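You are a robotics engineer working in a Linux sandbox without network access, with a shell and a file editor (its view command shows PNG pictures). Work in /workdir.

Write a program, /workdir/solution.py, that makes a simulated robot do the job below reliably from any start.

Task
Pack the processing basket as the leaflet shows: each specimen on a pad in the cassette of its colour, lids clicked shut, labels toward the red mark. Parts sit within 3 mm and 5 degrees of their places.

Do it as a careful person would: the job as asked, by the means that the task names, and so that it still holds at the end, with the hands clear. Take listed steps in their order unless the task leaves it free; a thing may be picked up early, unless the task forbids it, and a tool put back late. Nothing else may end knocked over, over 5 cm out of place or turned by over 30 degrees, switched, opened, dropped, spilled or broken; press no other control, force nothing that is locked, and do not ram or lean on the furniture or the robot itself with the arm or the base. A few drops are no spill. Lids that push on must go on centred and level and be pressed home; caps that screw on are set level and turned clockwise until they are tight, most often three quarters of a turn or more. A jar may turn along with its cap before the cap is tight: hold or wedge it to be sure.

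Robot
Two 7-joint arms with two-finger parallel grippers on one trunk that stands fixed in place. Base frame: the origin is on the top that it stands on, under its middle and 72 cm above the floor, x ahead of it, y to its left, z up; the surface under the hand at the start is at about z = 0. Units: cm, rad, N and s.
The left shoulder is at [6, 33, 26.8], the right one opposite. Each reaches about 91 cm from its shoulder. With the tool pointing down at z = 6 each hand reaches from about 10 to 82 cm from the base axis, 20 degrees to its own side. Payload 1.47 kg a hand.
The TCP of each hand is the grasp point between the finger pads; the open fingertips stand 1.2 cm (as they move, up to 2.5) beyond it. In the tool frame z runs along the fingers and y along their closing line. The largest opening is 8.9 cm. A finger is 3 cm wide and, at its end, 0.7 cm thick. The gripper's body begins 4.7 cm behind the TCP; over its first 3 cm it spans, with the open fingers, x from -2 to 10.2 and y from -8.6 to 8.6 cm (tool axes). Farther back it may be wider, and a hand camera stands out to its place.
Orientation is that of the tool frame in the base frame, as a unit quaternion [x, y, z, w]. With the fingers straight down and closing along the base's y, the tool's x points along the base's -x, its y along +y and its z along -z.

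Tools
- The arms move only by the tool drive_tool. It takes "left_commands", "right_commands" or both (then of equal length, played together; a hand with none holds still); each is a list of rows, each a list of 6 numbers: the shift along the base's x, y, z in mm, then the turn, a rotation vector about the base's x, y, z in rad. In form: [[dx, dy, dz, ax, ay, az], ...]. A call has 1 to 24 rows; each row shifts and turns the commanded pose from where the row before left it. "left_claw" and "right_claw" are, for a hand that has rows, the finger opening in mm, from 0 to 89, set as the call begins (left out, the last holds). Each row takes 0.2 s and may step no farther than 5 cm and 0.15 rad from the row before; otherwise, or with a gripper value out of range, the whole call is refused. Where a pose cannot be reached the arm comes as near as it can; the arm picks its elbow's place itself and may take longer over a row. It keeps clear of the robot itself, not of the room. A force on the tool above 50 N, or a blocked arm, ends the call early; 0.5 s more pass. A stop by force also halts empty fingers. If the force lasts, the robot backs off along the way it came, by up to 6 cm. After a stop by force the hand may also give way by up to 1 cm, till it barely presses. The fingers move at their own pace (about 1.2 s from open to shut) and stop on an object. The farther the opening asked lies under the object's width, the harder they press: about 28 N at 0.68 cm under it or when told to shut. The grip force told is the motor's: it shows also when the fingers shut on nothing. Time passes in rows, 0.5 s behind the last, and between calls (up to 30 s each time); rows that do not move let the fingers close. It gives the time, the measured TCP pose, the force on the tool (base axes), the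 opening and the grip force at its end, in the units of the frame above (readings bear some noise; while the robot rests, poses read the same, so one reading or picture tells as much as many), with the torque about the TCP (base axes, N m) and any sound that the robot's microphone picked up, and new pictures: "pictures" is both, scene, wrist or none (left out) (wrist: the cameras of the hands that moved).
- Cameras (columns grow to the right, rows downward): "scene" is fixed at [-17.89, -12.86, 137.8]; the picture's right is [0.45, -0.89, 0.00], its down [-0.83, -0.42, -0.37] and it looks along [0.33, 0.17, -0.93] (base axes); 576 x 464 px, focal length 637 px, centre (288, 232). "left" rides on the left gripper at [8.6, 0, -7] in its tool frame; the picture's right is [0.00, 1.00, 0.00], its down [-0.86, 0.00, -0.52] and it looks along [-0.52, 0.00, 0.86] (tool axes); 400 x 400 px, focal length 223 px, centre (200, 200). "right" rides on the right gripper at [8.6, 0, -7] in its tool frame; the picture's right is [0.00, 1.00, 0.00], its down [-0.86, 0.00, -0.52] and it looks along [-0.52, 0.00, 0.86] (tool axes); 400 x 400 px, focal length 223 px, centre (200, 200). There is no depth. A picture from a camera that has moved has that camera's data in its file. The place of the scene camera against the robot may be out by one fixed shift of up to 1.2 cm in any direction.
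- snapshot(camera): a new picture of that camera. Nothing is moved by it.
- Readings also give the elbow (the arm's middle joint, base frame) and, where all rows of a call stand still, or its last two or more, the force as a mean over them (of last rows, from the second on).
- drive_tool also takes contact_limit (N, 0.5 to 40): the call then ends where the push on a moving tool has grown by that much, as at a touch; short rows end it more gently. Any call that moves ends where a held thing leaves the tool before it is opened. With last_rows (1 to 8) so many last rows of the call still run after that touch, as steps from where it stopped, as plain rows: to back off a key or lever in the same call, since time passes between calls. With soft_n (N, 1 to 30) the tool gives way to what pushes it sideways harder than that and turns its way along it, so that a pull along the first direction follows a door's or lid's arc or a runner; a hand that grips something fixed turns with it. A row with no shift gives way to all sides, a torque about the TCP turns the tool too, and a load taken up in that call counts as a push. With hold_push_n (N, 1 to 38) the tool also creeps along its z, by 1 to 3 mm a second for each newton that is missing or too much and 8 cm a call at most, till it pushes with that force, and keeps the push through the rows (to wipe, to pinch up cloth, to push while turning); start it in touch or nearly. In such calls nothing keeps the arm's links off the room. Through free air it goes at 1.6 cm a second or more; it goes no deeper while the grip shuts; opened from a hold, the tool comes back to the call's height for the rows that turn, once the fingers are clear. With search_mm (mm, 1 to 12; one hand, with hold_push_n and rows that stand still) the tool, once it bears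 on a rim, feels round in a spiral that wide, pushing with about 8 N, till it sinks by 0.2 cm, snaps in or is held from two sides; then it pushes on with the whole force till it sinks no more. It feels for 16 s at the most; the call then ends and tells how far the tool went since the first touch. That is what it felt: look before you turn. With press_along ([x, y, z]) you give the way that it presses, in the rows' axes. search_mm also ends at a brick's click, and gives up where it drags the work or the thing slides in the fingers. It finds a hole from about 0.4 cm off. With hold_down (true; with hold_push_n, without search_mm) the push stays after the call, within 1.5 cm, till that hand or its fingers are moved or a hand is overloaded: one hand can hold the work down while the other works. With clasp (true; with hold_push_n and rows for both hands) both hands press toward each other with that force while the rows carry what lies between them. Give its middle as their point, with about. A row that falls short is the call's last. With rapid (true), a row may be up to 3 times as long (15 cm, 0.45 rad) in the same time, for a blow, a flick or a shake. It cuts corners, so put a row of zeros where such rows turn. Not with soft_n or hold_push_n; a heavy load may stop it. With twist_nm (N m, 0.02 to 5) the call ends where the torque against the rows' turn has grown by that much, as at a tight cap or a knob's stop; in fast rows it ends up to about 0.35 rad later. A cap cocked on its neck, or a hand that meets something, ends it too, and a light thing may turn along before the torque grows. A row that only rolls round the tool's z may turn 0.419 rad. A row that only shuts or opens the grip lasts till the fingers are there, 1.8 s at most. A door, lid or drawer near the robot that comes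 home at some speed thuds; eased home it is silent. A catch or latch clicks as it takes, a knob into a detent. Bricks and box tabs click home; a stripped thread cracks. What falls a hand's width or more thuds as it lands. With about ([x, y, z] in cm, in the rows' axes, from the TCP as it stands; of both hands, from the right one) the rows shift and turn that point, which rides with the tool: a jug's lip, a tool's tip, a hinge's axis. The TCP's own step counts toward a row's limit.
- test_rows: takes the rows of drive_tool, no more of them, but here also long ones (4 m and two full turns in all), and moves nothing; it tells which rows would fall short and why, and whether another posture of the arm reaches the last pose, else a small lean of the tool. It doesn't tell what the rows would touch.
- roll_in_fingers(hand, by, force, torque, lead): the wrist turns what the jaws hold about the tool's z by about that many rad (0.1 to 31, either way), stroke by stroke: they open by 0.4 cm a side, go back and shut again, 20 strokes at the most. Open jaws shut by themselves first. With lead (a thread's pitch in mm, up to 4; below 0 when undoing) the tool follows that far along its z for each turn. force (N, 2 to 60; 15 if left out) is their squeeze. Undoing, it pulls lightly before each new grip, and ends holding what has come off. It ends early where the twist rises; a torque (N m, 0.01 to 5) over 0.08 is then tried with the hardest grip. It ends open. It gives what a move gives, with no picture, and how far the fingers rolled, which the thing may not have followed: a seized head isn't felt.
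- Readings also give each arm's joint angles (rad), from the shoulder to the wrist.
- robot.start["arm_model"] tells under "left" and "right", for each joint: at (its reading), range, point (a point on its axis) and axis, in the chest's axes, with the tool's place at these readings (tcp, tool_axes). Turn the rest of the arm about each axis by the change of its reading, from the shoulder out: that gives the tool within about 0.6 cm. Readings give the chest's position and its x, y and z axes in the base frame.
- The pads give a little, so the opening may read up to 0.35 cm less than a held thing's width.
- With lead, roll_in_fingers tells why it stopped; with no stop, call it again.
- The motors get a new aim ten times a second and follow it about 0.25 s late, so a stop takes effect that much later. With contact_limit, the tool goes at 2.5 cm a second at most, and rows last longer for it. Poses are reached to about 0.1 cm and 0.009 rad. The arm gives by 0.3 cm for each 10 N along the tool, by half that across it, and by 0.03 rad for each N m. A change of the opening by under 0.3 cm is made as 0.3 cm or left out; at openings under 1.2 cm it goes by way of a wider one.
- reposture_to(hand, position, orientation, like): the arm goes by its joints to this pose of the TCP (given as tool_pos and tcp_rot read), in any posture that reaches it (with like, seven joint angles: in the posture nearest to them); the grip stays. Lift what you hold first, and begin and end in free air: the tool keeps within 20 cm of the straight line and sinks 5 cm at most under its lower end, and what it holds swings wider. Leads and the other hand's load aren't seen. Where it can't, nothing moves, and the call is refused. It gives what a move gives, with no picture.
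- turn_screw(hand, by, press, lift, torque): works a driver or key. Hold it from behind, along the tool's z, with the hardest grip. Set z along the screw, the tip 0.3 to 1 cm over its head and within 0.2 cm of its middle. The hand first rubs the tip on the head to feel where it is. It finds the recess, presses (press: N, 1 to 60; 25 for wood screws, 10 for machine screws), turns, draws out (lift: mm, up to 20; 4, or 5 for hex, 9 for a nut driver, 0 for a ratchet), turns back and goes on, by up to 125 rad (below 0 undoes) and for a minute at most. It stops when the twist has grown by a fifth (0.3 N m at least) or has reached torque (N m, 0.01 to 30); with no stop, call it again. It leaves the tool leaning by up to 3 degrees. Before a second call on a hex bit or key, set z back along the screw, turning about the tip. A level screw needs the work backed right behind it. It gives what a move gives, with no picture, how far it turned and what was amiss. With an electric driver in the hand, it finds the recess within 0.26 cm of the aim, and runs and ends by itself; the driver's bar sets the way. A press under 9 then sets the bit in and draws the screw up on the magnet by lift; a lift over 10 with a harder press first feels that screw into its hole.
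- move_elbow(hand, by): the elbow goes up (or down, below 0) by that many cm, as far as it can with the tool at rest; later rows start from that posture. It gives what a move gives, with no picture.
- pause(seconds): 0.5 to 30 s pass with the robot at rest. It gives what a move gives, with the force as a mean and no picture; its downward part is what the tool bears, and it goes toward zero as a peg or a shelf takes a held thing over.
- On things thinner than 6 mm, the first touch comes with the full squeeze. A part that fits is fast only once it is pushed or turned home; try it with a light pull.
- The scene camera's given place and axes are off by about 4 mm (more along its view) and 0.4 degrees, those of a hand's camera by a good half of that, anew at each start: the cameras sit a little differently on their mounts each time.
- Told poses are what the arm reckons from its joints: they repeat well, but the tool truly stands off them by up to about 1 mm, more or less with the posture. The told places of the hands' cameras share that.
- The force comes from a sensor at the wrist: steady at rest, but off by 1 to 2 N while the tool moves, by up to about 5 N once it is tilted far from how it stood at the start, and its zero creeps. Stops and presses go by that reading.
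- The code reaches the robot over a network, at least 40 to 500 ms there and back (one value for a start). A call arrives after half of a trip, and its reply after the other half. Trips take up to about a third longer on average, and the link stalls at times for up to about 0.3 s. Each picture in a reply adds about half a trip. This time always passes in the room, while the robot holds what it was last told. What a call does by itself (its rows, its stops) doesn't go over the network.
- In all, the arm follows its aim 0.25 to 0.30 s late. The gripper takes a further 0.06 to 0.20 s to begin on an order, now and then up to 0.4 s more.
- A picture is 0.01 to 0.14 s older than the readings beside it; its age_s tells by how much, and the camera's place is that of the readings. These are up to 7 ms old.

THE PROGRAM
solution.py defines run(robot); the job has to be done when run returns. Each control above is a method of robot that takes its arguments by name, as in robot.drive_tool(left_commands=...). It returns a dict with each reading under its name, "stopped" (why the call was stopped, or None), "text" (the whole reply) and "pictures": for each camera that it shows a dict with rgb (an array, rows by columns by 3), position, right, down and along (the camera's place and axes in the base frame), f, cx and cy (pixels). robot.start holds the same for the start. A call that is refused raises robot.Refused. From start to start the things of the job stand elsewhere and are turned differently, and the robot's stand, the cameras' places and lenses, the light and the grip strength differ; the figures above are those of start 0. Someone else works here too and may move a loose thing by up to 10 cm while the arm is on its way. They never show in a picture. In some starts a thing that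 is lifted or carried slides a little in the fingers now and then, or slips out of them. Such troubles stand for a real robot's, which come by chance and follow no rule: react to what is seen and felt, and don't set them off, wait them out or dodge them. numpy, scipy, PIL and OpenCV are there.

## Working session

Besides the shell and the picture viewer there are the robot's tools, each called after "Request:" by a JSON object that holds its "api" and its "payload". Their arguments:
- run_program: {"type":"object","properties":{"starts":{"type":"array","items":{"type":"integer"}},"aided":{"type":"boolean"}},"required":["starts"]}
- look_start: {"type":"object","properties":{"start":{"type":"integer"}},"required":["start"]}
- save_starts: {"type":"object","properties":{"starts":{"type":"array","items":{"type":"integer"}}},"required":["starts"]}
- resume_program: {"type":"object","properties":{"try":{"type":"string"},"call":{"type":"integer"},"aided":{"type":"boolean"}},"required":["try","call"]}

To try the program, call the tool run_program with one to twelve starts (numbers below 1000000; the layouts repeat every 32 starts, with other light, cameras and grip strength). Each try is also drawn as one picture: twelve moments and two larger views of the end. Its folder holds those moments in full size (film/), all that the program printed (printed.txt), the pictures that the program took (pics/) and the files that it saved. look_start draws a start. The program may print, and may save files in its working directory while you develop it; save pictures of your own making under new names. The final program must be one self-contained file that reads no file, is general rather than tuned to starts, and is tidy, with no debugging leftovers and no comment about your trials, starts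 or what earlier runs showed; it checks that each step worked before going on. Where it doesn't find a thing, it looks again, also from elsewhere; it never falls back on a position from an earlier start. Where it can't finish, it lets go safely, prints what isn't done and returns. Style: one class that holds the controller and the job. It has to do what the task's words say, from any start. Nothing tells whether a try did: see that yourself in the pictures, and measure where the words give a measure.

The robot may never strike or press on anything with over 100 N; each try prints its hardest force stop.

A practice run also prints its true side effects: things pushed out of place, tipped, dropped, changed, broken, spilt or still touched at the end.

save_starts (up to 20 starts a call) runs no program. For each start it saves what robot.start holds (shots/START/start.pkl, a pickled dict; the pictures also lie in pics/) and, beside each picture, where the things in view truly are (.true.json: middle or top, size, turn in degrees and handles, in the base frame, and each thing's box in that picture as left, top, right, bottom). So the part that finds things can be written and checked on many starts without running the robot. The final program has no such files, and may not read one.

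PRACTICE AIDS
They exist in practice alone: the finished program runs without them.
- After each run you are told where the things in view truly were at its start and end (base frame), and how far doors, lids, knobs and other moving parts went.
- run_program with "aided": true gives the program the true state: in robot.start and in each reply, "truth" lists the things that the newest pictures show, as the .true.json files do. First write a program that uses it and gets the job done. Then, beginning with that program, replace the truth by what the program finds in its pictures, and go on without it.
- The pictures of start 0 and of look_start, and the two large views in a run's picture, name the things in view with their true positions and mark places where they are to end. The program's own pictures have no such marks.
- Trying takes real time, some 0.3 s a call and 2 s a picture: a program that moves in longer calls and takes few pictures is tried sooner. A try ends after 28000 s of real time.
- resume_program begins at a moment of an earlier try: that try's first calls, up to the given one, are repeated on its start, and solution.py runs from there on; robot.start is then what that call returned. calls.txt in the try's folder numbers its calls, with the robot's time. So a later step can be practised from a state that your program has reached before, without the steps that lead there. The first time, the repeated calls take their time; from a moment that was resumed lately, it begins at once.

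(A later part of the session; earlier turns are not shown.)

```bash
cd /workdir && sed -n 520,960p dev/main.py
```

```text
    def visible(self, view, points, parts):
        """Which points lie in the picture, hidden neither by the parts nor by the gripper."""
        pixels = self.project(view, points)
        seen = ((pixels > 3) & (pixels < np.array(view.rgb.shape[1::-1]) - 4)).all(1)
        for pose, boxes in [(p.pose, p.shape.solids) for p in parts] + [(view.tool, view.gripper)]:
            enter, leave = pierce(pose, boxes, points, view.eye[:3, 3] - points)
            seen &= ~((enter < leave) & (leave > 0.004) & (enter < 1)).any(0)
        return seen

    @staticmethod
    def placed(parts, pose):
        return [Record(**{**vars(p), 'pose': pose @ p.pose}) for p in parts]

    @staticmethod
    def template(parts):
        """The look of a stack of parts from above: weights on the picture's maps, each at its height."""
        cell = parts[0].shape.cell
        nx, ny = np.ceil((parts[0].shape.size[:2] / 2 + 0.9) / cell).astype(int)
        grid = np.dstack(np.meshgrid(np.arange(-nx, nx + 1) * cell, np.arange(-ny, ny + 1) * cell, 0))
        open_above, layers = np.ones(grid.shape[:2], bool), {}
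        for p in reversed(parts):
            x, y, _ = np.moveaxis(carry(inv(p.pose), grid + [0, 0, p.pose[2, 3]]), 2, 0)
            length, breadth, height = p.shape.size
            ring = p.kind == 'specimen'
            outside = np.hypot(x, y) - length / 2 if ring else np.maximum(abs(x) - length / 2, abs(y) - breadth / 2)
            if len(p.shape.marks) and cell < 0.15:
                ink = sum(np.clip((hx - abs(x - mx)) / cell + 0.5, 0, 1) * np.clip((hy - abs(y - my)) / cell + 0.5, 0, 1)
                          for mx, my, _, hx, hy in p.shape.marks)
                plate = open_above & (outside < (0 if p.kind == 'lid' else -0.4))
                if (ink * plate).sum() > 1:
                    key = 'dark', round(p.pose[2, 3] + p.shape.marks[0, 2], 1)
                    layers[key] = layers.get(key, 0) + (ink - ink[plate].mean()) * plate
            around = (outside > 0.3) & (outside < 0.9)
            for colour, low, high in ((p.colour, -0.45, 0), ('tan', -9, -0.5)) if ring else ((p.colour, -9, 0),):
                inside = open_above & (low < outside) & (outside < high)
                if colour and inside.sum() * cell ** 2 > 3:
                    key = colour, round(p.pose[2, 3] + 0.7 * height, 1)
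                    layers[key] = layers.get(key, 0) + (inside / inside.sum() - around / around.sum()) * 4 / cell ** 2
            open_above &= outside > 0
        total = sum(weights[weights > 0].sum() for weights in layers.values())
        return [(name, z, (weights / total).astype('f4')) for (name, z), weights in layers.items()]

    def search(self, views, parts, guess, radius, spread, count=1):
        """The best (score, pose) matches within radius and spread (rad) of the guess, in its plane."""
        base, layers = parts[0].shape, self.template(parts)
        cell, gap = base.cell, 0.8 * base.size[:2].min()
        reach = int(radius / cell)
        ny, nx = np.array(layers[0][2].shape) // 2 + reach
        matches = []
        for turn in np.arange(-int(spread / base.step), int(spread / base.step) + 1) * base.step:
            pose, scores = guess @ upright(0, 0, 0, turn), 0
            for name, z, weights in layers:
                plane = pose @ [[cell, 0, -nx * cell], [0, cell, -ny * cell], [0, 0, z], [0, 0, 1]]
                flat = sum(cv2.warpPerspective(view.maps[name], view.lens @ (inv(view.eye) @ plane)[:3],
                                               (2 * nx + 1, 2 * ny + 1), flags=cv2.INTER_LINEAR | cv2.WARP_INVERSE_MAP)
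                           for view in views)
                scores = scores + cv2.matchTemplate(flat, weights, cv2.TM_CCORR) / len(views)
            for _ in range(count):
                _, score, _, (u, v) = cv2.minMaxLoc(scores)
                matches.append((score, pose @ upright((u - reach) * cell, (v - reach) * cell, 0)))
                cv2.circle(scores, (u, v), int(gap / cell), -9, -1)
        return distinct(matches, gap)[:count]

    @staticmethod
    def tint(colour, against=None):
        """Weights on red, green and blue that show a colour and ignore grey and the colour against which it lies."""
        def chroma(name):
            rgb = cv2.cvtColor(np.float32([[[COLOURS[name][0], 1, 1]]]), cv2.COLOR_HSV2RGB)[0, 0]
            return (rgb - rgb.mean()) / norm(rgb - rgb.mean())
        if colour == 'white':
            return np.full(3, 1 / 3, 'f4')
        weights = chroma(colour)
        if against:
            weights = weights - max(0, weights @ chroma(against)) * chroma(against)
        return weights / (weights @ chroma(colour))

    def outline(self, view, p):
        """Points on a part's outline as the camera sees it, with the directions across and along it."""
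        corners = carry(p.pose, p.shape.hull)
        ring = corners[cv2.convexHull(self.project(view, corners).astype('f4'), returnPoints=False)[:, 0]]
        points, along = [], []
        for a, b in zip(ring, np.roll(ring, -1, 0)):
            count = int(norm(b - a) / 0.42)
            points += [a + (b - a) * (k + 0.5) / count for k in range(count)]
            along += [(b - a) / norm(b - a)] * count
        points, along = np.reshape(points, (-1, 3)), np.reshape(along, (-1, 3))
        across = np.cross(along, points - view.eye[:3, 3])
        across *= (np.sign(((points - corners.mean(0)) * across).sum(1)) / norm(across, axis=1))[:, None]
        return points, across, 0.12 * along

    def probe(self, view, image, points, across, along, half, span):
        """Scans across marks of a given half width, or across outlines (half = 0).

        Each row holds the expected point, the pixel where it was found, the picture's direction across it and a weight.
        """
        offsets = np.linspace(-span, span, 21)

        def profile(shift):
            lines = points[:, None] + across[:, None] * (offsets + shift)[:, None]
            return self.sample(view, image, lines[:, :, None] + along[:, None, None] * [[-1], [0], [1]]).mean(2)

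        if half:
            light = profile(half + 0.07) + profile(-half - 0.07)
            contrast = (light - profile(half - 0.07) - profile(0.07 - half)) / (light.mean(1, keepdims=True) + 10)
        else:
            inner = profile(-0.06)
            contrast = (inner - profile(0.06)) / (abs(np.percentile(inner, 75)) + 15)
        peak = contrast.argmax(1).clip(1, len(offsets) - 2)
        before, top, after = (contrast[np.arange(len(points)), peak + k] for k in (-1, 0, 1))
        nudge = np.clip((after - before) / (4 * top - 2 * before - 2 * after + 1e-6), -1, 1)
        found = points + across * (offsets[peak] + nudge * span / 10)[:, None]
        pixels = self.project(view, found)
        tangent = self.project(view, found + 0.1 * along) - pixels
        weight = (top >= np.maximum(before, after)) * (top > 0.05) * np.clip(top / max(np.median(top), 0.1), 0, 1)
        return np.c_[points, pixels, tangent[:, ::-1] * [1, -1] / norm(tangent, axis=1)[:, None], weight]

    def measure(self, view, parts, span, around, against):
        """Probes the parts' visible marks; the outline serves where there are none, and for a wide span."""
        rows = [np.zeros((0, 8))]
        for p in parts:
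            marks = p.shape.marks
            if len(marks) and (span < 0.3 or not p.colour):
                points = carry(p.pose, marks[:, :3])
                for axis in (0, 1):
                    half, across = marks[0, 3 + axis], p.pose[None, :3, axis]
                    along = p.pose[None, :3, 1 - axis] * marks[0, 4 - axis] / 2
                    seen = np.all([self.visible(view, points + side * across * (half + 0.08), parts + around)
                                   for side in (1, -1)], 0)
                    if seen.any():
                        rows.append(self.probe(view, view.maps['grey'], points[seen], across, along, half,
                                               min(span, 2.5 * half)))
            elif len(parts) == 1:
                points, across, along = self.outline(view, p)
                seen = self.visible(view, points + 0.05 * across, around)
                if seen.any():
                    rows.append(self.probe(view, view.rgb @ self.tint(p.colour, against), points[seen], across[seen],
                                           along[seen], 0, span))
        return np.vstack(rows)

    def fit(self, views, parts, pose, slack, around=(), against=None):
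        """Refines a pose by robust least squares; slack is how far it may shift and turn in its own axes.

        The result has the pose, and the count and share of the probes that agree with it.
        """
        rough = parts[0].kind == 'specimen'
        noise, slack = (1.5 if rough else 0.3), np.r_[slack, 0.03 if rough else 1e-5]
        slack[3:] *= (0.2, 0.2, 0.01, 1) if rough else 1
        start, change = pose, np.zeros(7)
        for span in (0.5, 0.35, 0.2, 0.2) if parts[0].colour else (0.28, 0.2):
            found = [self.measure(view, self.placed(parts, pose), span, list(around), against) for view in views]
            local = [carry(inv(pose), rows[:, :3]) for rows in found]
            weight = np.concatenate([rows[:, 7] for rows in found])

            def errors(x):
                moved = start @ frame(x[:3], x[3:6]) @ np.diag([1 + x[6], 1 + x[6], 1, 1])
                return np.concatenate([((self.project(view, carry(moved, points)) - rows[:, 3:5]) * rows[:, 5:7]).sum(1)
                                       for view, points, rows in zip(views, local, found)])

            for width in np.maximum((12 * span, 5 * span, 0), 2 * noise):
                error = errors(change)
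                slopes = np.array([errors(change + step) - error for step in 1e-4 * np.eye(7)]) / 1e-4
                trust = weight / (1 + (error / width) ** 2) / (3 * noise ** 2)
                change = change - np.linalg.solve(slopes * trust @ slopes.T + np.diag(slack ** -2.0),
                                                  slopes * trust @ error + change / slack ** 2)
            pose = start @ frame(change[:3], change[3:6])
        agree = (weight > 0) & (abs(errors(change)) < 2.5 * noise)
        return Record(pose=pose, count=agree.sum(), probes=len(agree), share=agree.sum() / max(len(agree), 12))

    def lock(self, views, parts, pose, slack, around=(), against=None):
        """A fit that has not slipped by a row of holes or slots: it moves on while a neighbouring one is better."""
        best = self.fit(views, parts, pose, slack, around, against)
        pitch = 0.4 if parts[0].kind in ('cassette', 'lid') else 0.95
        for _ in range(4 if parts[0].colour is None and best.share > 0.4 else 0):
            fits = [self.fit(views, parts, best.pose @ upright(x * pitch, y * pitch, 0), slack, around)
                    for x, y in ((1, 0), (-1, 0), (0, 1), (0, -1))]
            rival = max(fits, key=lambda fit: 3 * fit.count - 2 * fit.probes)
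            if 3 * (rival.count - best.count) <= 2 * (rival.probes - best.probes):
                break
            best = rival
        return best

    # ------------------------------------------------------------------ finding things

    def looks_right(self, view, item, pose):
        """Tells apart the things whose marks or outlines are alike."""
        def mean(image, points):
            return self.sample(view, image, carry(pose, points)).mean()

        if item.kind == 'specimen':
            rim, (low, high) = item.shape.hull[1::2], COLOURS[item.colour][1:3]
            ink = np.float32([[[mean(channel, rim) for channel in cv2.split(view.rgb)]]])
            return low < cv2.cvtColor(ink, cv2.COLOR_RGB2HSV)[0, 0, 0] < high \
                and mean(view.maps['tan'], rim * (0.5, 0.5, 1)) > 0.4
        if item.kind == 'lid':
            return sum(mean(view.maps[colour], item.shape.marks[:, :3]) for colour in COLOURS.keys() - {'tan'}) < 0.5
        if item.kind in PLATES:
            handle = mean(view.maps['grey'], [(x, y, 2.6) for x in (-1.2, 0, 1.2) for y in (-0.2, 0.2)])
            plate = mean(view.maps['grey'], [(x, y, 0.3) for x in (-4.2, -3.2, 3.2, 4.2) for y in (-1.4, 1.4)])
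            return (handle < 0.6 * plate) == (item.kind == 'cover')
        if item.kind in UPTURNED.values():
            face = [(x, y, item.shape.size[2]) for x, y in product(np.linspace(-1.7, 1.7, 13), repeat=2)]
            darker, lighter = np.percentile(self.sample(view, view.maps['grey'], carry(pose, face)), (20, 80))
            return darker > 0.87 * lighter and mean(view.maps[item.colour], face) > 0.3
        return True

    def in_basket(self, pose):
        return self.basket is not None and (abs(carry(inv(self.basket), pose[:3, 3])[:2]) < (9, 4)).all()

    def detect(self, view, item, centre, radius):
        """Poses of parts like this one that lie flat within radius of a point on the table, the surest first."""
        if item.kind in PLATES + ('basket',):
            floor = [part('tier')]
            matches = [match for z in ((0.8, 1.5, 2.2) if item.kind == 'basket' else (0.3,))
                       for match in self.search([view], floor, upright(*centre, z), radius, np.pi / 2, 4)]
            fits = [self.lock([view], floor, pose, LOOSE[:3] + (0.03, 0.03, 0.1)) for score, pose in matches if score > 0.3]
            poses = [pose for _, pose in distinct([(3 * fit.count - 2 * fit.probes, fit.pose) for fit in fits
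                                                   if fit.share > 0.75 and fit.count > 40], 8)]
            if item.kind == 'basket':
                return [raised(pose, -1.5) for pose in sorted(poses, key=lambda pose: -pose[2, 3])
                        if pose[2, 3] > 0.5 and self.looks_right(view, floor[0], pose)]
        else:
            guess = upright(*centre, GRIPS[item.kind].rests[-1], self.tray_yaw)
            matches = self.search([view], [part(item.kind, item.colour)], guess, radius, np.pi / 2, 5)
            poses = [pose for score, pose in matches if score > {'lid': 0.85, 'specimen': 0.42}.get(item.kind, 0.6)]
        return [pose for pose in poses if self.looks_right(view, item, pose) and not self.in_basket(pose)]

    def stations(self, kind):
        """Hands and poses to look over the bench from, first where this kind most likely lies."""
        tray = {'basket': -5, 'cassette': 24, 'tier': 24, 'cover': 24}.get(kind, -34)
        for x, y in sorted(product((9, -5), (24, -5, -34, -55)), key=lambda spot: abs(spot[1] - tray)):
            spot = self.bench @ upright(x, y, 0)
            hand = min(HANDS, key=lambda hand: self.polar(hand, spot)[0])
            distance, bearing = self.polar(hand, spot)
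            if distance < 45:
                yield hand, self.outward(hand, max(distance + 8, 22), bearing, 28)
            else:
                yield hand, self.outward(hand, min(distance - 4, 64), bearing, 24) @ upright(0, 0, 0, 2.8)

    def survey(self, kind, colour):
        """Yields loose parts of one kind: first those seen before, then what shows from one station after another."""
        def known():
            while match := next((p for p in self.sightings if (p.kind, p.colour) == (kind, colour)), None):
                self.sightings = [p for p in self.sightings if p is not match]
                yield match

        yield from known()
        for model, (hand, station) in product([part(kind, colour)] + guises(kind, colour), self.stations(kind)):
            self.make_way(hand)
            if self.overhang(station) < 3 and self.travel(hand, station):
                view = self.look(hand)
                poses = self.detect(view, model, carry(view.tool, (-4, 0, 0))[:2], 30)
                self.sightings += [part(kind, colour, pose, model.kind != kind) for pose in poses
                                   if ((inv(self.bench) @ pose)[:2, 3] < (32, 52)).all()]
                yield from known()

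    def confirm(self, views, item, pose, slack=LOOSE):
        """The fit of a loose part near a pose, or None if the views do not bear it out."""
        turns = (0, np.pi) if 'cassette' in item.kind else (0,)
        fit = max((self.lock(views, [part(item.kind, item.colour)], pose @ upright(0, 0, 0, turn), slack,
                             self.placed(self.packed, self.basket)) for turn in turns), key=lambda fit: fit.count)
        sound = fit.share > (0.88 if item.kind in PLATES else 0.75) and fit.count > 18 and -0.4 < fit.pose[2, 3] < 9
        return fit if sound and self.looks_right(views[0], item, fit.pose) else None

    def recognise(self, views, item):
        """The fit of a part that still lies about as it was last seen, or None."""
        return self.confirm(views, item, self.search(views, [part(item.kind, item.colour)], item.pose, 2, 0.15)[0][1])

    def inspect(self, view, item):
        """Updates a loose part's pose from a close view: as it was last seen, or else lying flat nearby."""
        fit = self.recognise([view], item)
        if not fit:
            poses = sorted(self.detect(view, item, item.pose[:2, 3], 13), key=lambda pose: apart(pose, item.pose))
            fit = next(filter(None, (self.confirm([view], item, pose) for pose in poses)), None)
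        if fit:
            item.pose = self.resting(item, fit.pose)
            self.sightings = [p for p in self.sightings if p.kind != item.kind or apart(p.pose, item.pose) > 2]
        return bool(fit)

    def seek(self, views, item):
        """The fit of a part at any height and slant near its pose, or None; like parts that lie as before don't count."""
        others = [p.pose for p in self.placed(self.packed, self.basket) + self.sightings
                  if (p.kind, p.colour) == (item.kind, item.colour) and apart(p.pose, item.pose) < 17
                  and (fit := self.recognise(views, p)) and abs((fit.pose - p.pose)[2, 3]) < 0.3]
        alone, half = [part(item.kind, item.colour)], item.shape.size[:2].min() / 2

        def is_new(pose):
            return all(apart(pose, other) > 3 for other in others)

        for slant, ways in ((0, 1), (0.27, 6), (0.55, 12), (0.85, 16)):
            planes = [frame((*item.pose[:2, 3], z), slant * np.array([np.cos(a), np.sin(a), 0]))
                      @ upright(0, 0, 0, self.tray_yaw)
                      for z in np.arange(0.2 + half * np.sin(slant), 9 if apart(item.pose, self.basket) < 20 else 4, 0.8)
                      for a in np.arange(ways) * 2 * np.pi / ways]
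            matches = [(score, pose) for plane in planes for score, pose in self.search(views, alone, plane, 10, np.pi / 2, 3)
                       if score > 0.25 and is_new(pose)]
            fits = [fit for _, pose in sorted(matches, key=lambda match: -match[0])[:8]
                    if (fit := self.confirm(views, item, pose, ASKEW)) and is_new(fit.pose)]
            if fits:
                return max(fits, key=lambda fit: fit.count / (15 + apart(fit.pose, item.pose)))
        return None

    def neighbours(self, views, item):
        """The loose parts that lie within a finger's room of this one, the nearest first."""
        found = []
        for kind, colour in dict.fromkeys(step[:2] for step in LEAFLET[len(self.packed) - 1:]):
            model, half = part(kind, colour), SHAPES[kind].size[:2] / 2
            for pose in self.detect(views[0], model, item.pose[:2, 3], half.max() + 7):
                if (fit := self.confirm(views, model, pose)) and apart(fit.pose, item.pose) > 2:
                    gap = norm(np.maximum(abs(inv(fit.pose) @ item.pose)[:2, 3] - half, 0))
                    if gap < item.shape.size[:2].max() / 2 + 2:
                        found.append((gap, part(kind, colour, fit.pose, stuck=True)))
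        return [p for _, p in sorted(found, key=lambda entry: entry[0])]

    def view_pairs(self, item):
        """Yields a hand with two views of the place of a part, then likewise from the other side."""
        ways = [(hand, upright(*item.pose[:2, 3], 16, yaw_of(self.aim[hand]) + k * np.pi / 4) @ DOWN @ upright(-2, 0, 0))
                for hand in HANDS for k in range(8)]
        ways = sorted(((self.strain(*way) + 2 * (way[0] in self.parked), *way) for way in ways), key=lambda way: way[0])
        behind = next(way for way in ways if abs(wrap(yaw_of(way[2]) - yaw_of(ways[0][2]))) > 2)
        for strain, hand, pose in (ways[0], behind):
            self.make_way(hand)
            stops = (pose @ upright(0, side, 0) for side in (4, -4, 0, 8, -8) if strain < np.inf)
            if views := list(islice((self.look(hand) for stop in stops if self.travel(hand, stop)), 2)):
                yield hand, views

    def examine(self, item):
        """Updates the pose of a part that is astray; if it is found upside down, its kind says so."""
        for guise, pairs in zip(guises(item.kind, item.colour, item.pose), tee(self.view_pairs(item))):
            for item.hand, views in pairs:
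                if fit := self.seek(views, guise):
                    item.kind, item.colour, item.shape = guise.kind, guise.colour, guise.shape
                    item.pose = self.resting(item, fit.pose)
                    item.around = [] if self.in_basket(item.pose) else self.neighbours(views, item)
                    return True
        return False

    def track_basket(self, view, around=(), wide=True):
        """Updates the basket's pose from a view; False if it does not show."""
        for radius, spread in ((1.5, 0.08), (13, np.pi / 2))[:1 + wide]:
            pose = self.search([view], self.packed, upright(*self.basket[:2, 3], 0, yaw_of(self.basket)), radius, spread)
            fit = self.lock([view], self.packed, pose[0][1], LEVEL, around)
            if fit.share > 0.7 and fit.count > 15:
                self.basket = fit.pose
                return True
        return False

    def find_bench(self):
        """Lays a frame between the tray of the pads and that of the cassettes, with y toward the latter.
        A tray that the scene camera does not show is looked for in front of its arm."""
        view = self.look('scene')

        def middle(hand, kind, colours):
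            spots = [pose[:2, 3] for colour in colours
                     for pose in self.detect(view, part(kind, colour), (45, 0), 60)[:4 // len(colours)]]
            return np.median(spots or [self.outward(hand, 18, 0, 0)[:2, 3]], 0)

        right, left = middle('right', 'pad', ['teal']), middle('left', 'cassette', ['yellow', 'blue', 'orange'])
        self.bench = upright(*(left + right) / 2, 0, np.arctan2(right[0] - left[0], left[1] - right[1]))
        self.tray_yaw = yaw_of(self.bench) - np.pi / 2

    def find_basket(self):
        for seen in self.survey('basket', None):
            self.basket = seen.pose
            if all(self.calibrate(hand) for hand in HANDS[::-1]):
                return
            self.basket, self.mount = None, {hand: np.eye(4) for hand in HANDS}
        raise Setback('the basket was not found')

    def calibrate(self, hand):
        """Circles over the basket to learn how the camera sits on the hand, and on which side the red mark is."""
        self.make_way(hand)
        self.set_opening(hand, 8.9)
        for _ in range(4):
            views, poses = [], []
            distance, bearing = self.polar(hand, self.basket)
            for twist in np.radians((-135, -45, 45, 135)):
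                if self.travel(hand, self.outward(hand, distance, bearing, TRAVEL_Z) @ upright(0, 0, 0, -twist)):
                    view = self.look(hand)
                    if not self.track_basket(view):
                        break
                    views.append(view)
                    poses.append(self.fit([view], self.packed, self.basket, LOOSE).pose)
                    if apart(poses[0], poses[-1]) > 1.5:
                        break
            if len(views) > 2 and self.solve_mount(hand, views, poses):
                return self.read_mark(views)
        return False

    def solve_mount(self, hand, views, poses):
        corners = [(x, y, 1.8) for x in (-6, 6) for y in (-3, 3)]

        def errors(x):
            true = carry(upright(x[6], x[7], 0, x[8]), corners)
            seen = [carry(view.told @ frame(x[:3], x[3:6]) @ inv(view.eye) @ pose, corners)
                    for view, pose in zip(views, poses)]
            return np.r_[np.ravel(seen - true) / 0.06, x[:3] / (0.2, 0.2, 0.45), x[3:6] / 0.004]

        solution = least_squares(errors, np.r_[np.zeros(6), self.basket[:2, 3], yaw_of(self.basket)])
        if np.sqrt(np.mean(solution.fun ** 2)) > 1.5:
            return False
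        x = solution.x
        self.mount[hand], self.basket = frame(x[:3], x[3:6]), upright(x[6], x[7], 0, x[8])
        for view in views:
            view.eye = view.told @ self.mount[hand]
        return True

    def read_mark(self, views):
        """Turns the basket's frame so that the red mark lies at -y."""
        strip = [(x, -y, 0.7) for x in np.linspace(-1.8, 1.8, 9) for y in (4.3, 4.5, 4.7)]
        turned = self.basket @ upright(0, 0, 0, np.pi)
        here, there = (max(self.sample(view, view.maps['red'], carry(pose, strip)).mean() for view in views)
                       for pose in (self.basket, turned))
        if there > here:
            self.basket = turned
        return max(here, there) > 2 * min(here, there) + 0.1

    # ------------------------------------------------------------------ picking

    def headroom(self, item, pose, width):
        """How far back along its axis the tool must stay for its fingers to clear the table and what lies around."""
        half = (width + GRIPS[item.kind].room) / 2
        section = [(y, 0) for y in np.arange(width / 2 + 0.1, half + 0.6, 0.25)] + [(half + y, z) for y, z in FLANK]
        points = carry(pose, [(x, side * y, finger_tip(width) - z)
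                              for x in np.linspace(-1.5, 1.5, 11) for side in (1, -1) for y, z in section])
        lifts = [0, (points[:, 2].min() - min(item.pose[2, 3], 0.4)) / pose[2, 2]]
        for p in item.around + self.placed(self.packed if apart(pose, self.basket) < 20 else [], self.basket):
            enter, leave = pierce(p.pose, p.shape.solids, points, -pose[:3, 2])
            lifts += list(leave[enter < leave] + 0.05)
        return max(lifts)

    def grasps(self, item):
        """Ways to hold a part: the tool's pose in its frame, the width held, where the fingers go, and a cost.
        Only the proper ones, upright and in the middle, are good to pack with."""
        grip = GRIPS[item.kind]
        for crosswise, flip, side, lean in product((0, 1), (1, -1), (0, 1, -1), (0, -0.2, 0.2, -0.35, 0.4, -0.6, 0.6, 0.8)):
            width, length = (grip.length, grip.width) if crosswise else (grip.width, grip.length)
            if width > 8.5:
                continue
            tips = 0.15 if crosswise and item.kind == 'cassette' else grip.tips
            middle = upright(0, 0, tips, grip.across + (crosswise + flip - 1) * np.pi / 2) @ DOWN
            pose = (middle @ frame((flip * side * min(1.7, length / 2 - 1), 0, 0), (0, lean, 0))
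```

```bash
cd /workdir && sed -n 960,1430p dev/main.py
```

```text
            pose = (middle @ frame((flip * side * min(1.7, length / 2 - 1), 0, 0), (0, lean, 0))
                    @ upright(np.clip(5 * lean, -1.5, 1.5), 0, -finger_tip(width)))
            lift = self.headroom(item, item.pose @ pose, width)
            pose = pose @ upright(0, 0, -lift)
            edge = np.linspace(-length / 2, length / 2, 41) * (item.kind != 'specimen')
            x, _, z = carry(inv(pose) @ middle, [(x, 0, tips - item.shape.size[2]) for x in edge]).T
            bite = finger_tip(width) - z[abs(x) < 1.5].min(initial=9)
            if bite > 0.15:
                makeshift = 1.5 * crosswise + abs(side) + 3 * abs(lean)
                yield Record(pose=pose, width=width, spot=(crosswise, side), proper=not makeshift,
                             cost=makeshift + 3 * bool(makeshift) + min(lift / bite, 1 / bite))

    @staticmethod
    def alike(item, pose):
        """The poses in which a part looks and fits as in this one."""
        return [pose @ upright(0, 0, 0, turn) for turn in np.arange(0, 6, item.shape.period)]

    def hover(self, item, target, failed):
        """Brings over the part the hand that can most easily take it, shunning the spots where it failed."""
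        def way(hand, grasp):
            low = item.pose @ grasp.pose
            alone = self.strain(hand, low)
            places = self.alike(item, self.basket @ target) if grasp.proper and alone < np.inf else []
            cost, later = min([(alone + 3 + 3 * grasp.proper, [])] + [(self.strain(hand, low, pose @ grasp.pose),
                              [pose @ grasp.pose]) for pose in places], key=lambda option: option[0])
            return cost + grasp.cost + 3 * failed.count(grasp.spot) + 0.3 * (hand in self.parked), hand, grasp, later

        grasps = list(self.grasps(item))
        for choice, limit in (([grasp for grasp in grasps if grasp.proper], 7), (grasps, 40)):
            ways = sorted((way(hand, grasp) for hand in HANDS for grasp in choice), key=lambda way: way[0])
            for cost, item.hand, item.grasp, later in ways[:8]:
                low = item.pose @ item.grasp.pose
                if cost < limit:
                    if item.kind in UPTURNED.values():
                        self.find_spots(self.other(item.hand), item)
                    if item.stuck or not (later and self.lies_flat(item)):
                        self.find_spots(item.hand, item)
                    self.make_way(item.hand)
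                    self.rise(item.hand)
                    self.set_opening(item.hand, item.grasp.width + GRIPS[item.kind].room)
                    if self.travel(item.hand, self.above(low, 7), [low], later):
                        return True
        return False

    @staticmethod
    def resting(item, pose):
        """Snaps a measured pose to the surface that the part lies on."""
        rest = min(GRIPS[item.kind].rests, key=lambda z: abs(z - pose[2, 3]))
        if tilt_of(pose) > (0.2 if item.kind == 'specimen' else 0.07):
            return pose
        return upright(*pose[:2, 3], rest if abs(rest - pose[2, 3]) < 0.25 else pose[2, 3], yaw_of(pose))

    @staticmethod
    def lies_flat(item):
        return tilt_of(item.pose) < 0.07 and item.pose[2, 3] < 1.5

    def pick(self, item, target):
        """Looks until the part is found lying still, then takes it, unless it has fallen into its place.
        False if it is not there or cannot be taken."""
        failed = []
        for _ in range(7):
            if item.astray and not self.examine(item):
                return False
            if item.astray and not item.stuck and self.is_lodged(item, target):
                return True
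            if not self.hover(item, target, failed):
                break
            before, high = item.pose, self.look(item.hand)
            if not item.astray and not self.inspect(high, item):
                item.astray = True
            elif apart(before, item.pose) < 2 and norm(turn_of(inv(before) @ item.pose)) < 0.3 \
                    and self.crowding(item.hand, item.pose @ item.grasp.pose) < np.inf:
                if self.close_on(item, high, 0.1 * bool(failed)):
                    return True
                failed.append(item.grasp.spot)
        return False

    def close_on(self, item, high, sink):
        """Comes down on a part, looking again from close by, then grips it (deeper by sink) and lifts it a little."""
        hand, grasp, grip = item.hand, item.grasp, GRIPS[item.kind]
        ready = grasp.pose @ upright(0, 0, grip.tips - item.shape.size[2] - 1.3)
        if self.feel(hand, item.pose @ ready, 0.5, 8):
            return False
        fit = self.fit([high, self.look(hand)], [part(item.kind, item.colour)], item.pose, LOOSE,
                       self.placed(self.packed, self.basket))
        if fit.share > 0.7:
            item.pose = self.resting(item, fit.pose)
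        elif not item.astray:
            return False
        low = item.pose @ grasp.pose @ upright(0, 0, sink)
        self.feel(hand, item.pose @ ready, 0.5, 8)
        if not self.feel(hand, low, 0.25) and norm(miss := (low - self.tool(hand))[:3, 3]) > 0.1:
            self.feel(hand, frame(miss) @ low)
        if self.tool(hand)[2, 3] < low[2, 3] + 0.3 + 2 * sink:
            self.set_opening(hand, grasp.width - grip.squeeze)
            if abs(self.width(hand) - grasp.width) < 0.25:
                if item.kind == 'pad' and item.pose[2, 3] == grip.rests[-1] and not item.astray:
                    self.tray_yaw += wrap(yaw_of(item.pose) - self.tray_yaw, np.pi)
                item.origin, item.pose = item.pose, inv(self.tool(hand)) @ item.pose
                item.pose[1, 3] = 0
                self.held, self.clicked, item.stuck = item, False, False
                if not self.feel(hand, self.aim[hand] @ upright(0, 0, -2.5), 0.5, 8):
                    return True
                self.held, item.pose, item.astray = None, item.origin, True
            self.set_opening(hand, grasp.width + grip.room)
        return False

    def check_hold(self, hand):
        item = self.held
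        if item and item.hand == hand and self.width(hand) < item.grasp.width - GRIPS[item.kind].squeeze + 0.12:
            self.held, item.pose, item.astray = None, self.tool(hand) @ item.pose, True
            self.drive(hand, self.between(self.aim[hand], raised(self.aim[hand], 1), 0.2))
            raise Setback(f'the {item.kind} left the fingers')

    def let_go(self):
        item, self.held = self.held, None
        item.pose = self.tool(item.hand) @ item.pose
        item.astray = not self.lies_flat(item)
        self.set_opening(item.hand, item.grasp.width + 0.7)
        self.move(item.hand, self.aim[item.hand] @ upright(0, 0, -2), step=0.7)

    def find_spots(self, hand, item):
        """Looks round for poses on the table with only plain surface under and around the part, toward the basket."""
        if hand in item.spots:
            return
        self.make_way(hand)
        half, spots = item.shape.size[:2] / 2 + 2, []
        patch = np.array([(x, y, 0.2) for x, y in product(*(np.linspace(-h, h, int(6 * h)) for h in half))])
        for bearing in sorted((-0.8, -0.3, 0.3, 0.8), key=lambda bearing: abs(bearing - self.polar(hand, item.pose)[1])):
            station = self.outward(hand, 42, bearing, 24)
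            if len(spots) > 8 or self.overhang(station) or not self.travel(hand, station):
                continue
            view = self.look(hand)
            smooth = cv2.GaussianBlur(np.log(view.rgb + 10), (0, 0), 1)
            busy = cv2.morphologyEx(smooth, cv2.MORPH_GRADIENT, np.ones((3, 3))).max(2)
            for x, y, yaw in product(range(-22, 15, 2), range(-26, 27, 2), np.arange(4) * np.pi / 4):
                pose = upright(*carry(view.tool, (x, y, 0))[:2], 0, self.tray_yaw + yaw)
                if 22 < self.polar(hand, pose)[0] < 56 and apart(pose, self.basket) > 11 + half.max() \
                        and ((inv(self.bench) @ pose)[:2, 3] < (30, 38)).all() \
                        and self.sample(view, busy, carry(pose, patch)).max() < 0.1 \
                        and self.visible(view, carry(pose, patch), []).all():
                    spots.append((-apart(pose, item.pose) - 1.3 * apart(pose, self.basket), pose))
        item.spots[hand] = [pose for _, pose in distinct(spots, 3)[:8]]

    def set_aside(self):
        """Puts the held part down where it can be taken anew: on a clear spot, back where it lay, or right below."""
        item, hand = self.held, self.held.hand
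        lows = [min((spot @ upright(0, 0, 0, turn) @ inv(item.pose) for turn in (0, np.pi)),
                    key=lambda pose: self.strain(hand, pose)) for spot in item.spots.get(hand, ())]
        lows = [low for low in lows if self.strain(hand, low) < 10] + [item.origin @ inv(item.pose)]
        while self.held:
            with suppress(Setback):
                low = lows.pop(0) if (chosen := bool(lows)) else at_height(self.aim[hand], 3)
                if not chosen or self.travel(hand, self.above(low), [low]):
                    if not self.feel(hand, raised(low, 1.5), 0.5, 8):
                        self.feel(hand, raised(low, -1), 0.3)
                    self.let_go()

    def make_room(self, item, target):
        """Puts aside one of the loose parts that hem this one in; False if there is none to be taken."""
        for other in item.around:
            if self.pick(other, target):
                self.set_aside()
                self.sightings.append(part(other.kind, other.colour, other.pose, other.astray))
                return True
        return False

    @contextmanager
    def reaching(self, hand, options, path):
        """Keeps the hand at the end of the easiest option's path, three poses, and then takes it back.
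        The last joint needs a quarter turn to spare, or the elbow would swing out on the way."""
        for option in sorted(options, key=lambda option: self.strain(hand, path(option)[0])):
            start, near, end = path(option)
            if all(joints[6] > -1.3 for _, joints in self.plans(hand, [start])[:1]) \
                    and self.travel(hand, start) and self.reachable(hand, [near, end]):
                with ExitStack() as way_back:
                    way_back.callback(self.move, hand, start)
                    self.move(hand, near)
                    way_back.callback(self.move, hand, near)
                    if not self.feel(hand, end, 0.5, 8):
                        yield option
                        return
        raise Setback('the hands cannot meet')

    def turn_over(self, kind, colour):
        """Rights the held part: the hands turn toward each other, and the other one takes it by its free sides."""
        item, grip = self.held, GRIPS[kind]
        meeting = min((upright(38, y, 21) for y in (-5, -10, 0, 5, 10, 15)),
                      key=lambda pose: self.overhang(pose, ((0, 45, 0), (0, -45, 0))))
        giver, taker = item.hand, self.other(item.hand)
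        side, width = 1 if taker == 'left' else -1, grip.width + grip.length - item.grasp.width

        def path(hold, *stages):
            return [meeting @ frame((0, side * y, 0), (side * quarters * np.pi / 2, 0, 0)) @ hold for y, quarters in stages]

        self.set_opening(taker, width + 1.2)
        turns = [upright(0, 0, 0, k * np.pi / 2) for k in range(4)]
        holds = [upright(0, 0, finger_tip(width) - 0.1, grip.across + (k + item.grasp.spot[0]) * np.pi / 2) @ DOWN
                 for k in (1, -1)]
        with self.reaching(giver, turns, lambda turn: path(turn @ inv(item.pose), (-25, 0), (-8, 1), (0, 1))) as turn:
            righted = turn @ upright(0, 0, SHAPES[kind].size[2]) @ DOWN
            with self.reaching(taker, holds, lambda hold: path(righted @ hold, (25, 2), (8, 1), (0, 1))) as hold:
                self.set_opening(taker, width - grip.squeeze)
                if abs(self.width(taker) - width) > 0.25:
                    self.set_opening(taker, width + 1.2)
                    raise Setback(f'the {kind} could not be passed on')
                self.let_go()
                item.kind, item.colour, item.shape = kind, colour, SHAPES[kind]
                self.held, item.hand, item.pose, item.grasp = item, taker, inv(hold), Record(width=width, proper=False)
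        self.make_way(taker)

    # ------------------------------------------------------------------ placing

    def measure_hold(self, view, against=None):
        """Updates how the part sits in the fingers; returns it as it stands in the room."""
        item = self.held
        alone, expected = [part(item.kind, item.colour)], view.tool @ item.pose
        axis = int(GRIPS[item.kind].across == 0)
        slack = np.array([0.5, 0.5, 0.1 if item.kind == 'pad' else 0.3, 0.005, 0.005, 0.005])
        slack[axis], slack[3 + axis] = 0.04, 0.06
        best = self.fit([view], alone, expected, slack, against=against)
        if best.share < 0.85 or len(item.shape.marks):
            guesses = [raised(expected, -drop) @ frame(turn=pitch * np.eye(3)[axis])
                       for drop in (0, 0.35, 0.7) for pitch in (0, 0.06, -0.06, 0.13, -0.13)]
            pose = max((self.search([view], alone, guess, 1.5, 0)[0] for guess in guesses), key=lambda match: match[0])[1]
            best = max(best, self.fit([view], alone, pose, slack, against=against), key=lambda fit: fit.count)
        if best.share < 0.5:
            raise Setback(f'the {item.kind} is not seen in the fingers')
        item.pose = inv(view.tool) @ best.pose
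        slip = item.pose @ item.grasp.pose
        if tilt_of(slip) > 0.16 or norm(slip[:2, 3]) > 1:
            raise Setback(f'the {item.kind} has slid too far in the fingers')
        return part(item.kind, item.colour, best.pose)

    def release_pose(self, item, target):
        """The tool pose at which the held part is let go: seated, or with the fingertips on its cassette's rim."""
        pose = target @ inv(item.pose)
        if item.kind in INLAYS:
            rim = self.basket[2, 3] + self.cassette_at(inv(self.basket) @ target).pose[2, 3] + 1.7
            pose = at_height(pose, rim + finger_tip(self.width(item.hand)))
        return raised(pose, 0.1) if item.kind == 'lid' else pose

    def cassette_at(self, target):
        """The uppermost cassette on the target's side of the basket."""
        return [p for p in self.packed if p.kind == 'cassette' and p.pose[0, 3] * target[0, 3] > 0][-1]

    def backdrop(self, item, target):
        """The colour against which a part shows in its place."""
        return self.cassette_at(target).colour if item.kind == 'pad' else 'teal' if item.kind == 'specimen' else None

    def viewpoints(self, item, low):
        """Poses near the place of release from which the camera sees past the held part."""
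        top = at_height(low, max(self.above(low)[2, 3], low[2, 3] + 5.5))
        if item.kind in PLATES:
            return sorted((top @ upright(-3, side * 12, 0) for side in (1, -1)), key=lambda pose: self.strain(item.hand, pose))
        return [top @ upright(-back, 0, 0) for back in (5, 2.5, 0)]

    def approach(self, item, target):
        """Carries the part to a viewpoint at the basket and looks until the basket is found standing still."""
        hand = item.hand
        for _ in range(5):
            before = self.basket
            goals = sorted(self.alike(item, target), key=lambda goal: self.strain(hand, before @ goal @ inv(item.pose)))
            for goal in goals:
                low = self.release_pose(item, before @ goal)
                if any(self.travel(hand, pose, [at_height(low, pose[2, 3]), low]) for pose in self.viewpoints(item, low)):
                    break
            else:
                raise Setback(f'the place of the {item.kind} is out of reach')
            view = self.look(hand)
            held = self.measure_hold(view)
            if not self.track_basket(view, [held]):
                self.seek_basket(hand)
            elif apart(before, self.basket) < 0.5 and abs(wrap(yaw_of(before) - yaw_of(self.basket))) < 0.06:
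                return goal
        raise Setback('the basket was not found standing still')

    def seek_basket(self, hand):
        """Looks for the basket from higher up and from the sides."""
        for x, y in ((-4, 0), (-4, 12), (-4, -12), (8, 0), (-14, 0)):
            pose = at_height(frame((self.basket - self.aim[hand])[:3, 3]) @ self.aim[hand], 20) @ upright(x, y, 0)
            if self.travel(hand, pose):
                view = self.look(hand)
                if self.track_basket(view, self.placed([self.held], view.tool) if self.held else []):
                    return
        raise Setback('the basket is lost from sight')

    def settle(self, hand, goal):
        """Moves to a pose and takes out what the arm then misses of it."""
        self.move(hand, goal)
        for _ in range(2):
            miss = (goal - self.tool(hand))[:3, 3] * (1, 1, 0)
            if norm(miss) > 0.05:
                self.move(hand, frame(miss) @ self.aim[hand])

    def lower(self, item, goal):
        """Sets the held part down, feeling round if it catches on an edge; False if it does not get there."""
        hand, grip = item.hand, GRIPS[item.kind]
        low = self.release_pose(item, self.basket @ goal)
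        self.move(hand, at_height(low, self.aim[hand][2, 3]))
        if self.feel(hand, raised(low, grip.entry), 0.5, 8):
            return False
        view = self.look(hand)
        held = self.measure_hold(view, self.backdrop(item, goal))
        fit = self.fit([view], self.packed, self.basket, LEVEL, [held])
        if fit.probes > 30 and fit.share < 0.4:
            return False
        low = self.release_pose(item, self.basket @ goal)
        self.settle(hand, raised(low, grip.entry - 0.3))
        for x, y in NUDGES:
            if x or y:
                self.settle(hand, at_height(low @ upright(x, y, 0), self.aim[hand][2, 3] + 0.3))
            self.feel(hand, at_height(self.aim[hand], low[2, 3] - 0.5))
            gap = self.tool(hand)[2, 3] - low[2, 3]
            if gap < grip.play:
                if item.kind not in INLAYS and gap > 0.2:
                    self.drive(hand, [self.aim[hand]] * int(6 + 5 * gap), hold_push_n=10)
                return gap > -0.4
        return False

    def place(self, item, target):
        """Brings the held part to its place and lets go."""
        for _ in range(2):
            goal = self.approach(item, target)
            if self.lower(item, goal):
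                self.let_go()
                item.pose = self.basket @ goal
                return
        raise Setback(f'the {item.kind} did not go into its place')

    def offset(self, item, target):
        """The pose of a loose part relative to its place."""
        offset = inv(self.basket @ target) @ item.pose
        turn = yaw_of(offset)
        return offset @ upright(0, 0, 0, wrap(turn, item.shape.period) * (item.kind != 'specimen') - turn)

    def is_lodged(self, item, target):
        """Whether a loose part lies so near its place that it can be slid or pressed home."""
        if item.kind in UPTURNED.values():
            return False
        offset = self.offset(item, target)
        if item.kind in INLAYS:
            return norm(offset[:2, 3]) < 1.6 and offset[2, 3] < 1 and abs(yaw_of(offset)) < 0.3
        return norm(offset[:2, 3]) < 0.33 and offset[2, 3] < GRIPS[item.kind].play and abs(yaw_of(offset)) < 0.07

    def view_seat(self, item):
        """Updates the pose of a part that should lie in its place; False if it does not show there."""
        hand, back = item.hand, 0 if item.kind in PLATES else 4.5
        goal = inv(self.basket) @ item.pose
        self.rise(hand, 3.5)
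        viewpoint = at_height(frame((item.pose - self.aim[hand])[:3, 3]) @ self.aim[hand], self.aim[hand][2, 3]) @ upright(-back, 0, 0)
        if self.reachable(hand, [viewpoint]):
            self.move(hand, viewpoint)
        view = self.look(hand)
        if back:
            self.track_basket(view, [item], wide=False)
        inlay = item.kind in INLAYS
        slack = (0.3, 0.3, 0.05, 0.01, 0.01, 0.05) if inlay else (0.3, 0.3, 0.2, 0.03, 0.03, 0.05)
        fit = self.lock([view], [part(item.kind, item.colour if inlay else None)], self.basket @ goal, slack,
                        self.placed(self.packed, self.basket), self.backdrop(item, goal))
        if fit.share > 0.6:
            item.pose = fit.pose
        return fit.share > 0.6

    def touch(self, item):
        """Sets the shut fingertips on the middle of a part in the basket."""
        hand = item.hand
        self.set_opening(hand, 0)
        face = upright(*carry(item.pose, (0, 0, GRIPS[item.kind].press)), yaw_of(self.basket))
        lows = [raised(face, finger_tip(0)) @ upright(0, 0, 0, turn) @ DOWN for turn in (np.pi / 2, -np.pi / 2)]
        for low in sorted(lows, key=lambda pose: norm(turn_of(inv(self.aim[hand]) @ pose))):
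            if self.travel(hand, self.above(low, 3), [low]):
                if self.feel(hand, raised(low, 0.7), 0.5, 8) or self.feel(hand, raised(low, -1)):
                    return True
        return False

    def press(self, item, *forces):
        """Presses a part home with one force after another; True once it has clicked."""
        for force in forces if self.touch(item) else ():
            if not self.clicked:
                self.drive(item.hand, [self.aim[item.hand]] * 6, hold_push_n=force)
        return self.clicked

    def slide(self, item, target):
        """Draws a pad or specimen to its place under a light push."""
        goal = item.pose @ inv(self.offset(item, target))
        if self.touch(item):
            start = self.aim[item.hand]
            end = at_height(goal @ inv(levelled(item.pose)) @ start, start[2, 3])
            self.drive(item.hand, [start] * 3 + self.between(start, end, 0.12) + [end] * 3, hold_push_n=4)
            item.pose = goal

    def seat(self, item, target):
        """Makes sure that the part sits in its place, sliding or pressing it home if need be."""
        for limit in (0.16, 0.2, 0.24, 0.28):
            if not any(locate(item) and self.is_lodged(item, target) for locate in (self.view_seat, self.examine)):
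                break
            offset = self.offset(item, target)
            home = abs(offset[2, 3]) / 0.35 + tilt_of(offset) / 0.09 < 1.3
            if item.kind == 'lid':
                home = home and self.press(item, 14, 26, 38)
            elif item.kind in INLAYS:
                home = home and norm(offset[:2, 3]) < (limit if item.kind == 'specimen' else 0.28)
                if not home:
                    self.slide(item, target)
            elif not home:
                self.press(item, 14)
                item.pose = item.pose @ inv(offset)
            if home:
                return self.packed.append(part(item.kind, item.colour, target @ at_height(levelled(offset), 0)))
        item.stuck = True
        raise Setback(f'the {item.kind} does not sit in its place')

    def note(self, *_):
        pass

    def install(self, kind, colour, target):
        """Fetches a part and puts it at the target, a pose in the basket's frame.
        A part that was put down or dropped on the way is the first to be tried again."""
        problem = Setback(f'no {kind} was found that could be taken')
        for item in islice(self.survey(kind, colour), 12):
            try:
                if self.pick(item, target):
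                    if item.kind != kind:
                        self.turn_over(kind, colour)
                    if self.held and item.grasp.proper:
                        self.place(item, target)
                    if not self.held:
                        return self.seat(item, target)
                elif not (self.in_basket(item.pose) or self.make_room(item, target)):
                    continue
            except Setback as setback:
                problem, item.astray = setback, True
                self.note(setback)
            if self.held:
                self.set_aside()
            self.sightings.insert(0, part(kind, colour, item.pose, item.astray or item.kind != kind, item.stuck))
        raise problem

    # ------------------------------------------------------------------ the job

    def run(self):
        try:
            self.find_bench()
            self.find_basket()
            for kind, colour, x, z in LEAFLET:
                target = upright(x, 0, z)
                if kind in INLAYS + ('lid',):
                    target = self.cassette_at(target).pose @ upright(0, CAVITY_Y, z)
                if kind == 'specimen':
                    target[:2, 3] = (target[:2, 3] + (x, CAVITY_Y)) / 2
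                self.install(kind, colour, target)
            print('The basket is packed.')
        except Setback as setback:
            left = [f'{colour} {kind}' if colour else kind for kind, colour, *_ in LEAFLET[len(self.packed) - 1:]]
            print(f'Stopped, as {setback}. Not packed:', ', '.join(left))
        self.withdraw()

    def withdraw(self):
        """Takes both hands out of the way."""
        for hand in sorted(HANDS, key=lambda hand: hand in self.parked):
            with suppress(Setback):
                self.park(hand)


def run(robot):
    BasketPacker(robot).run()
```

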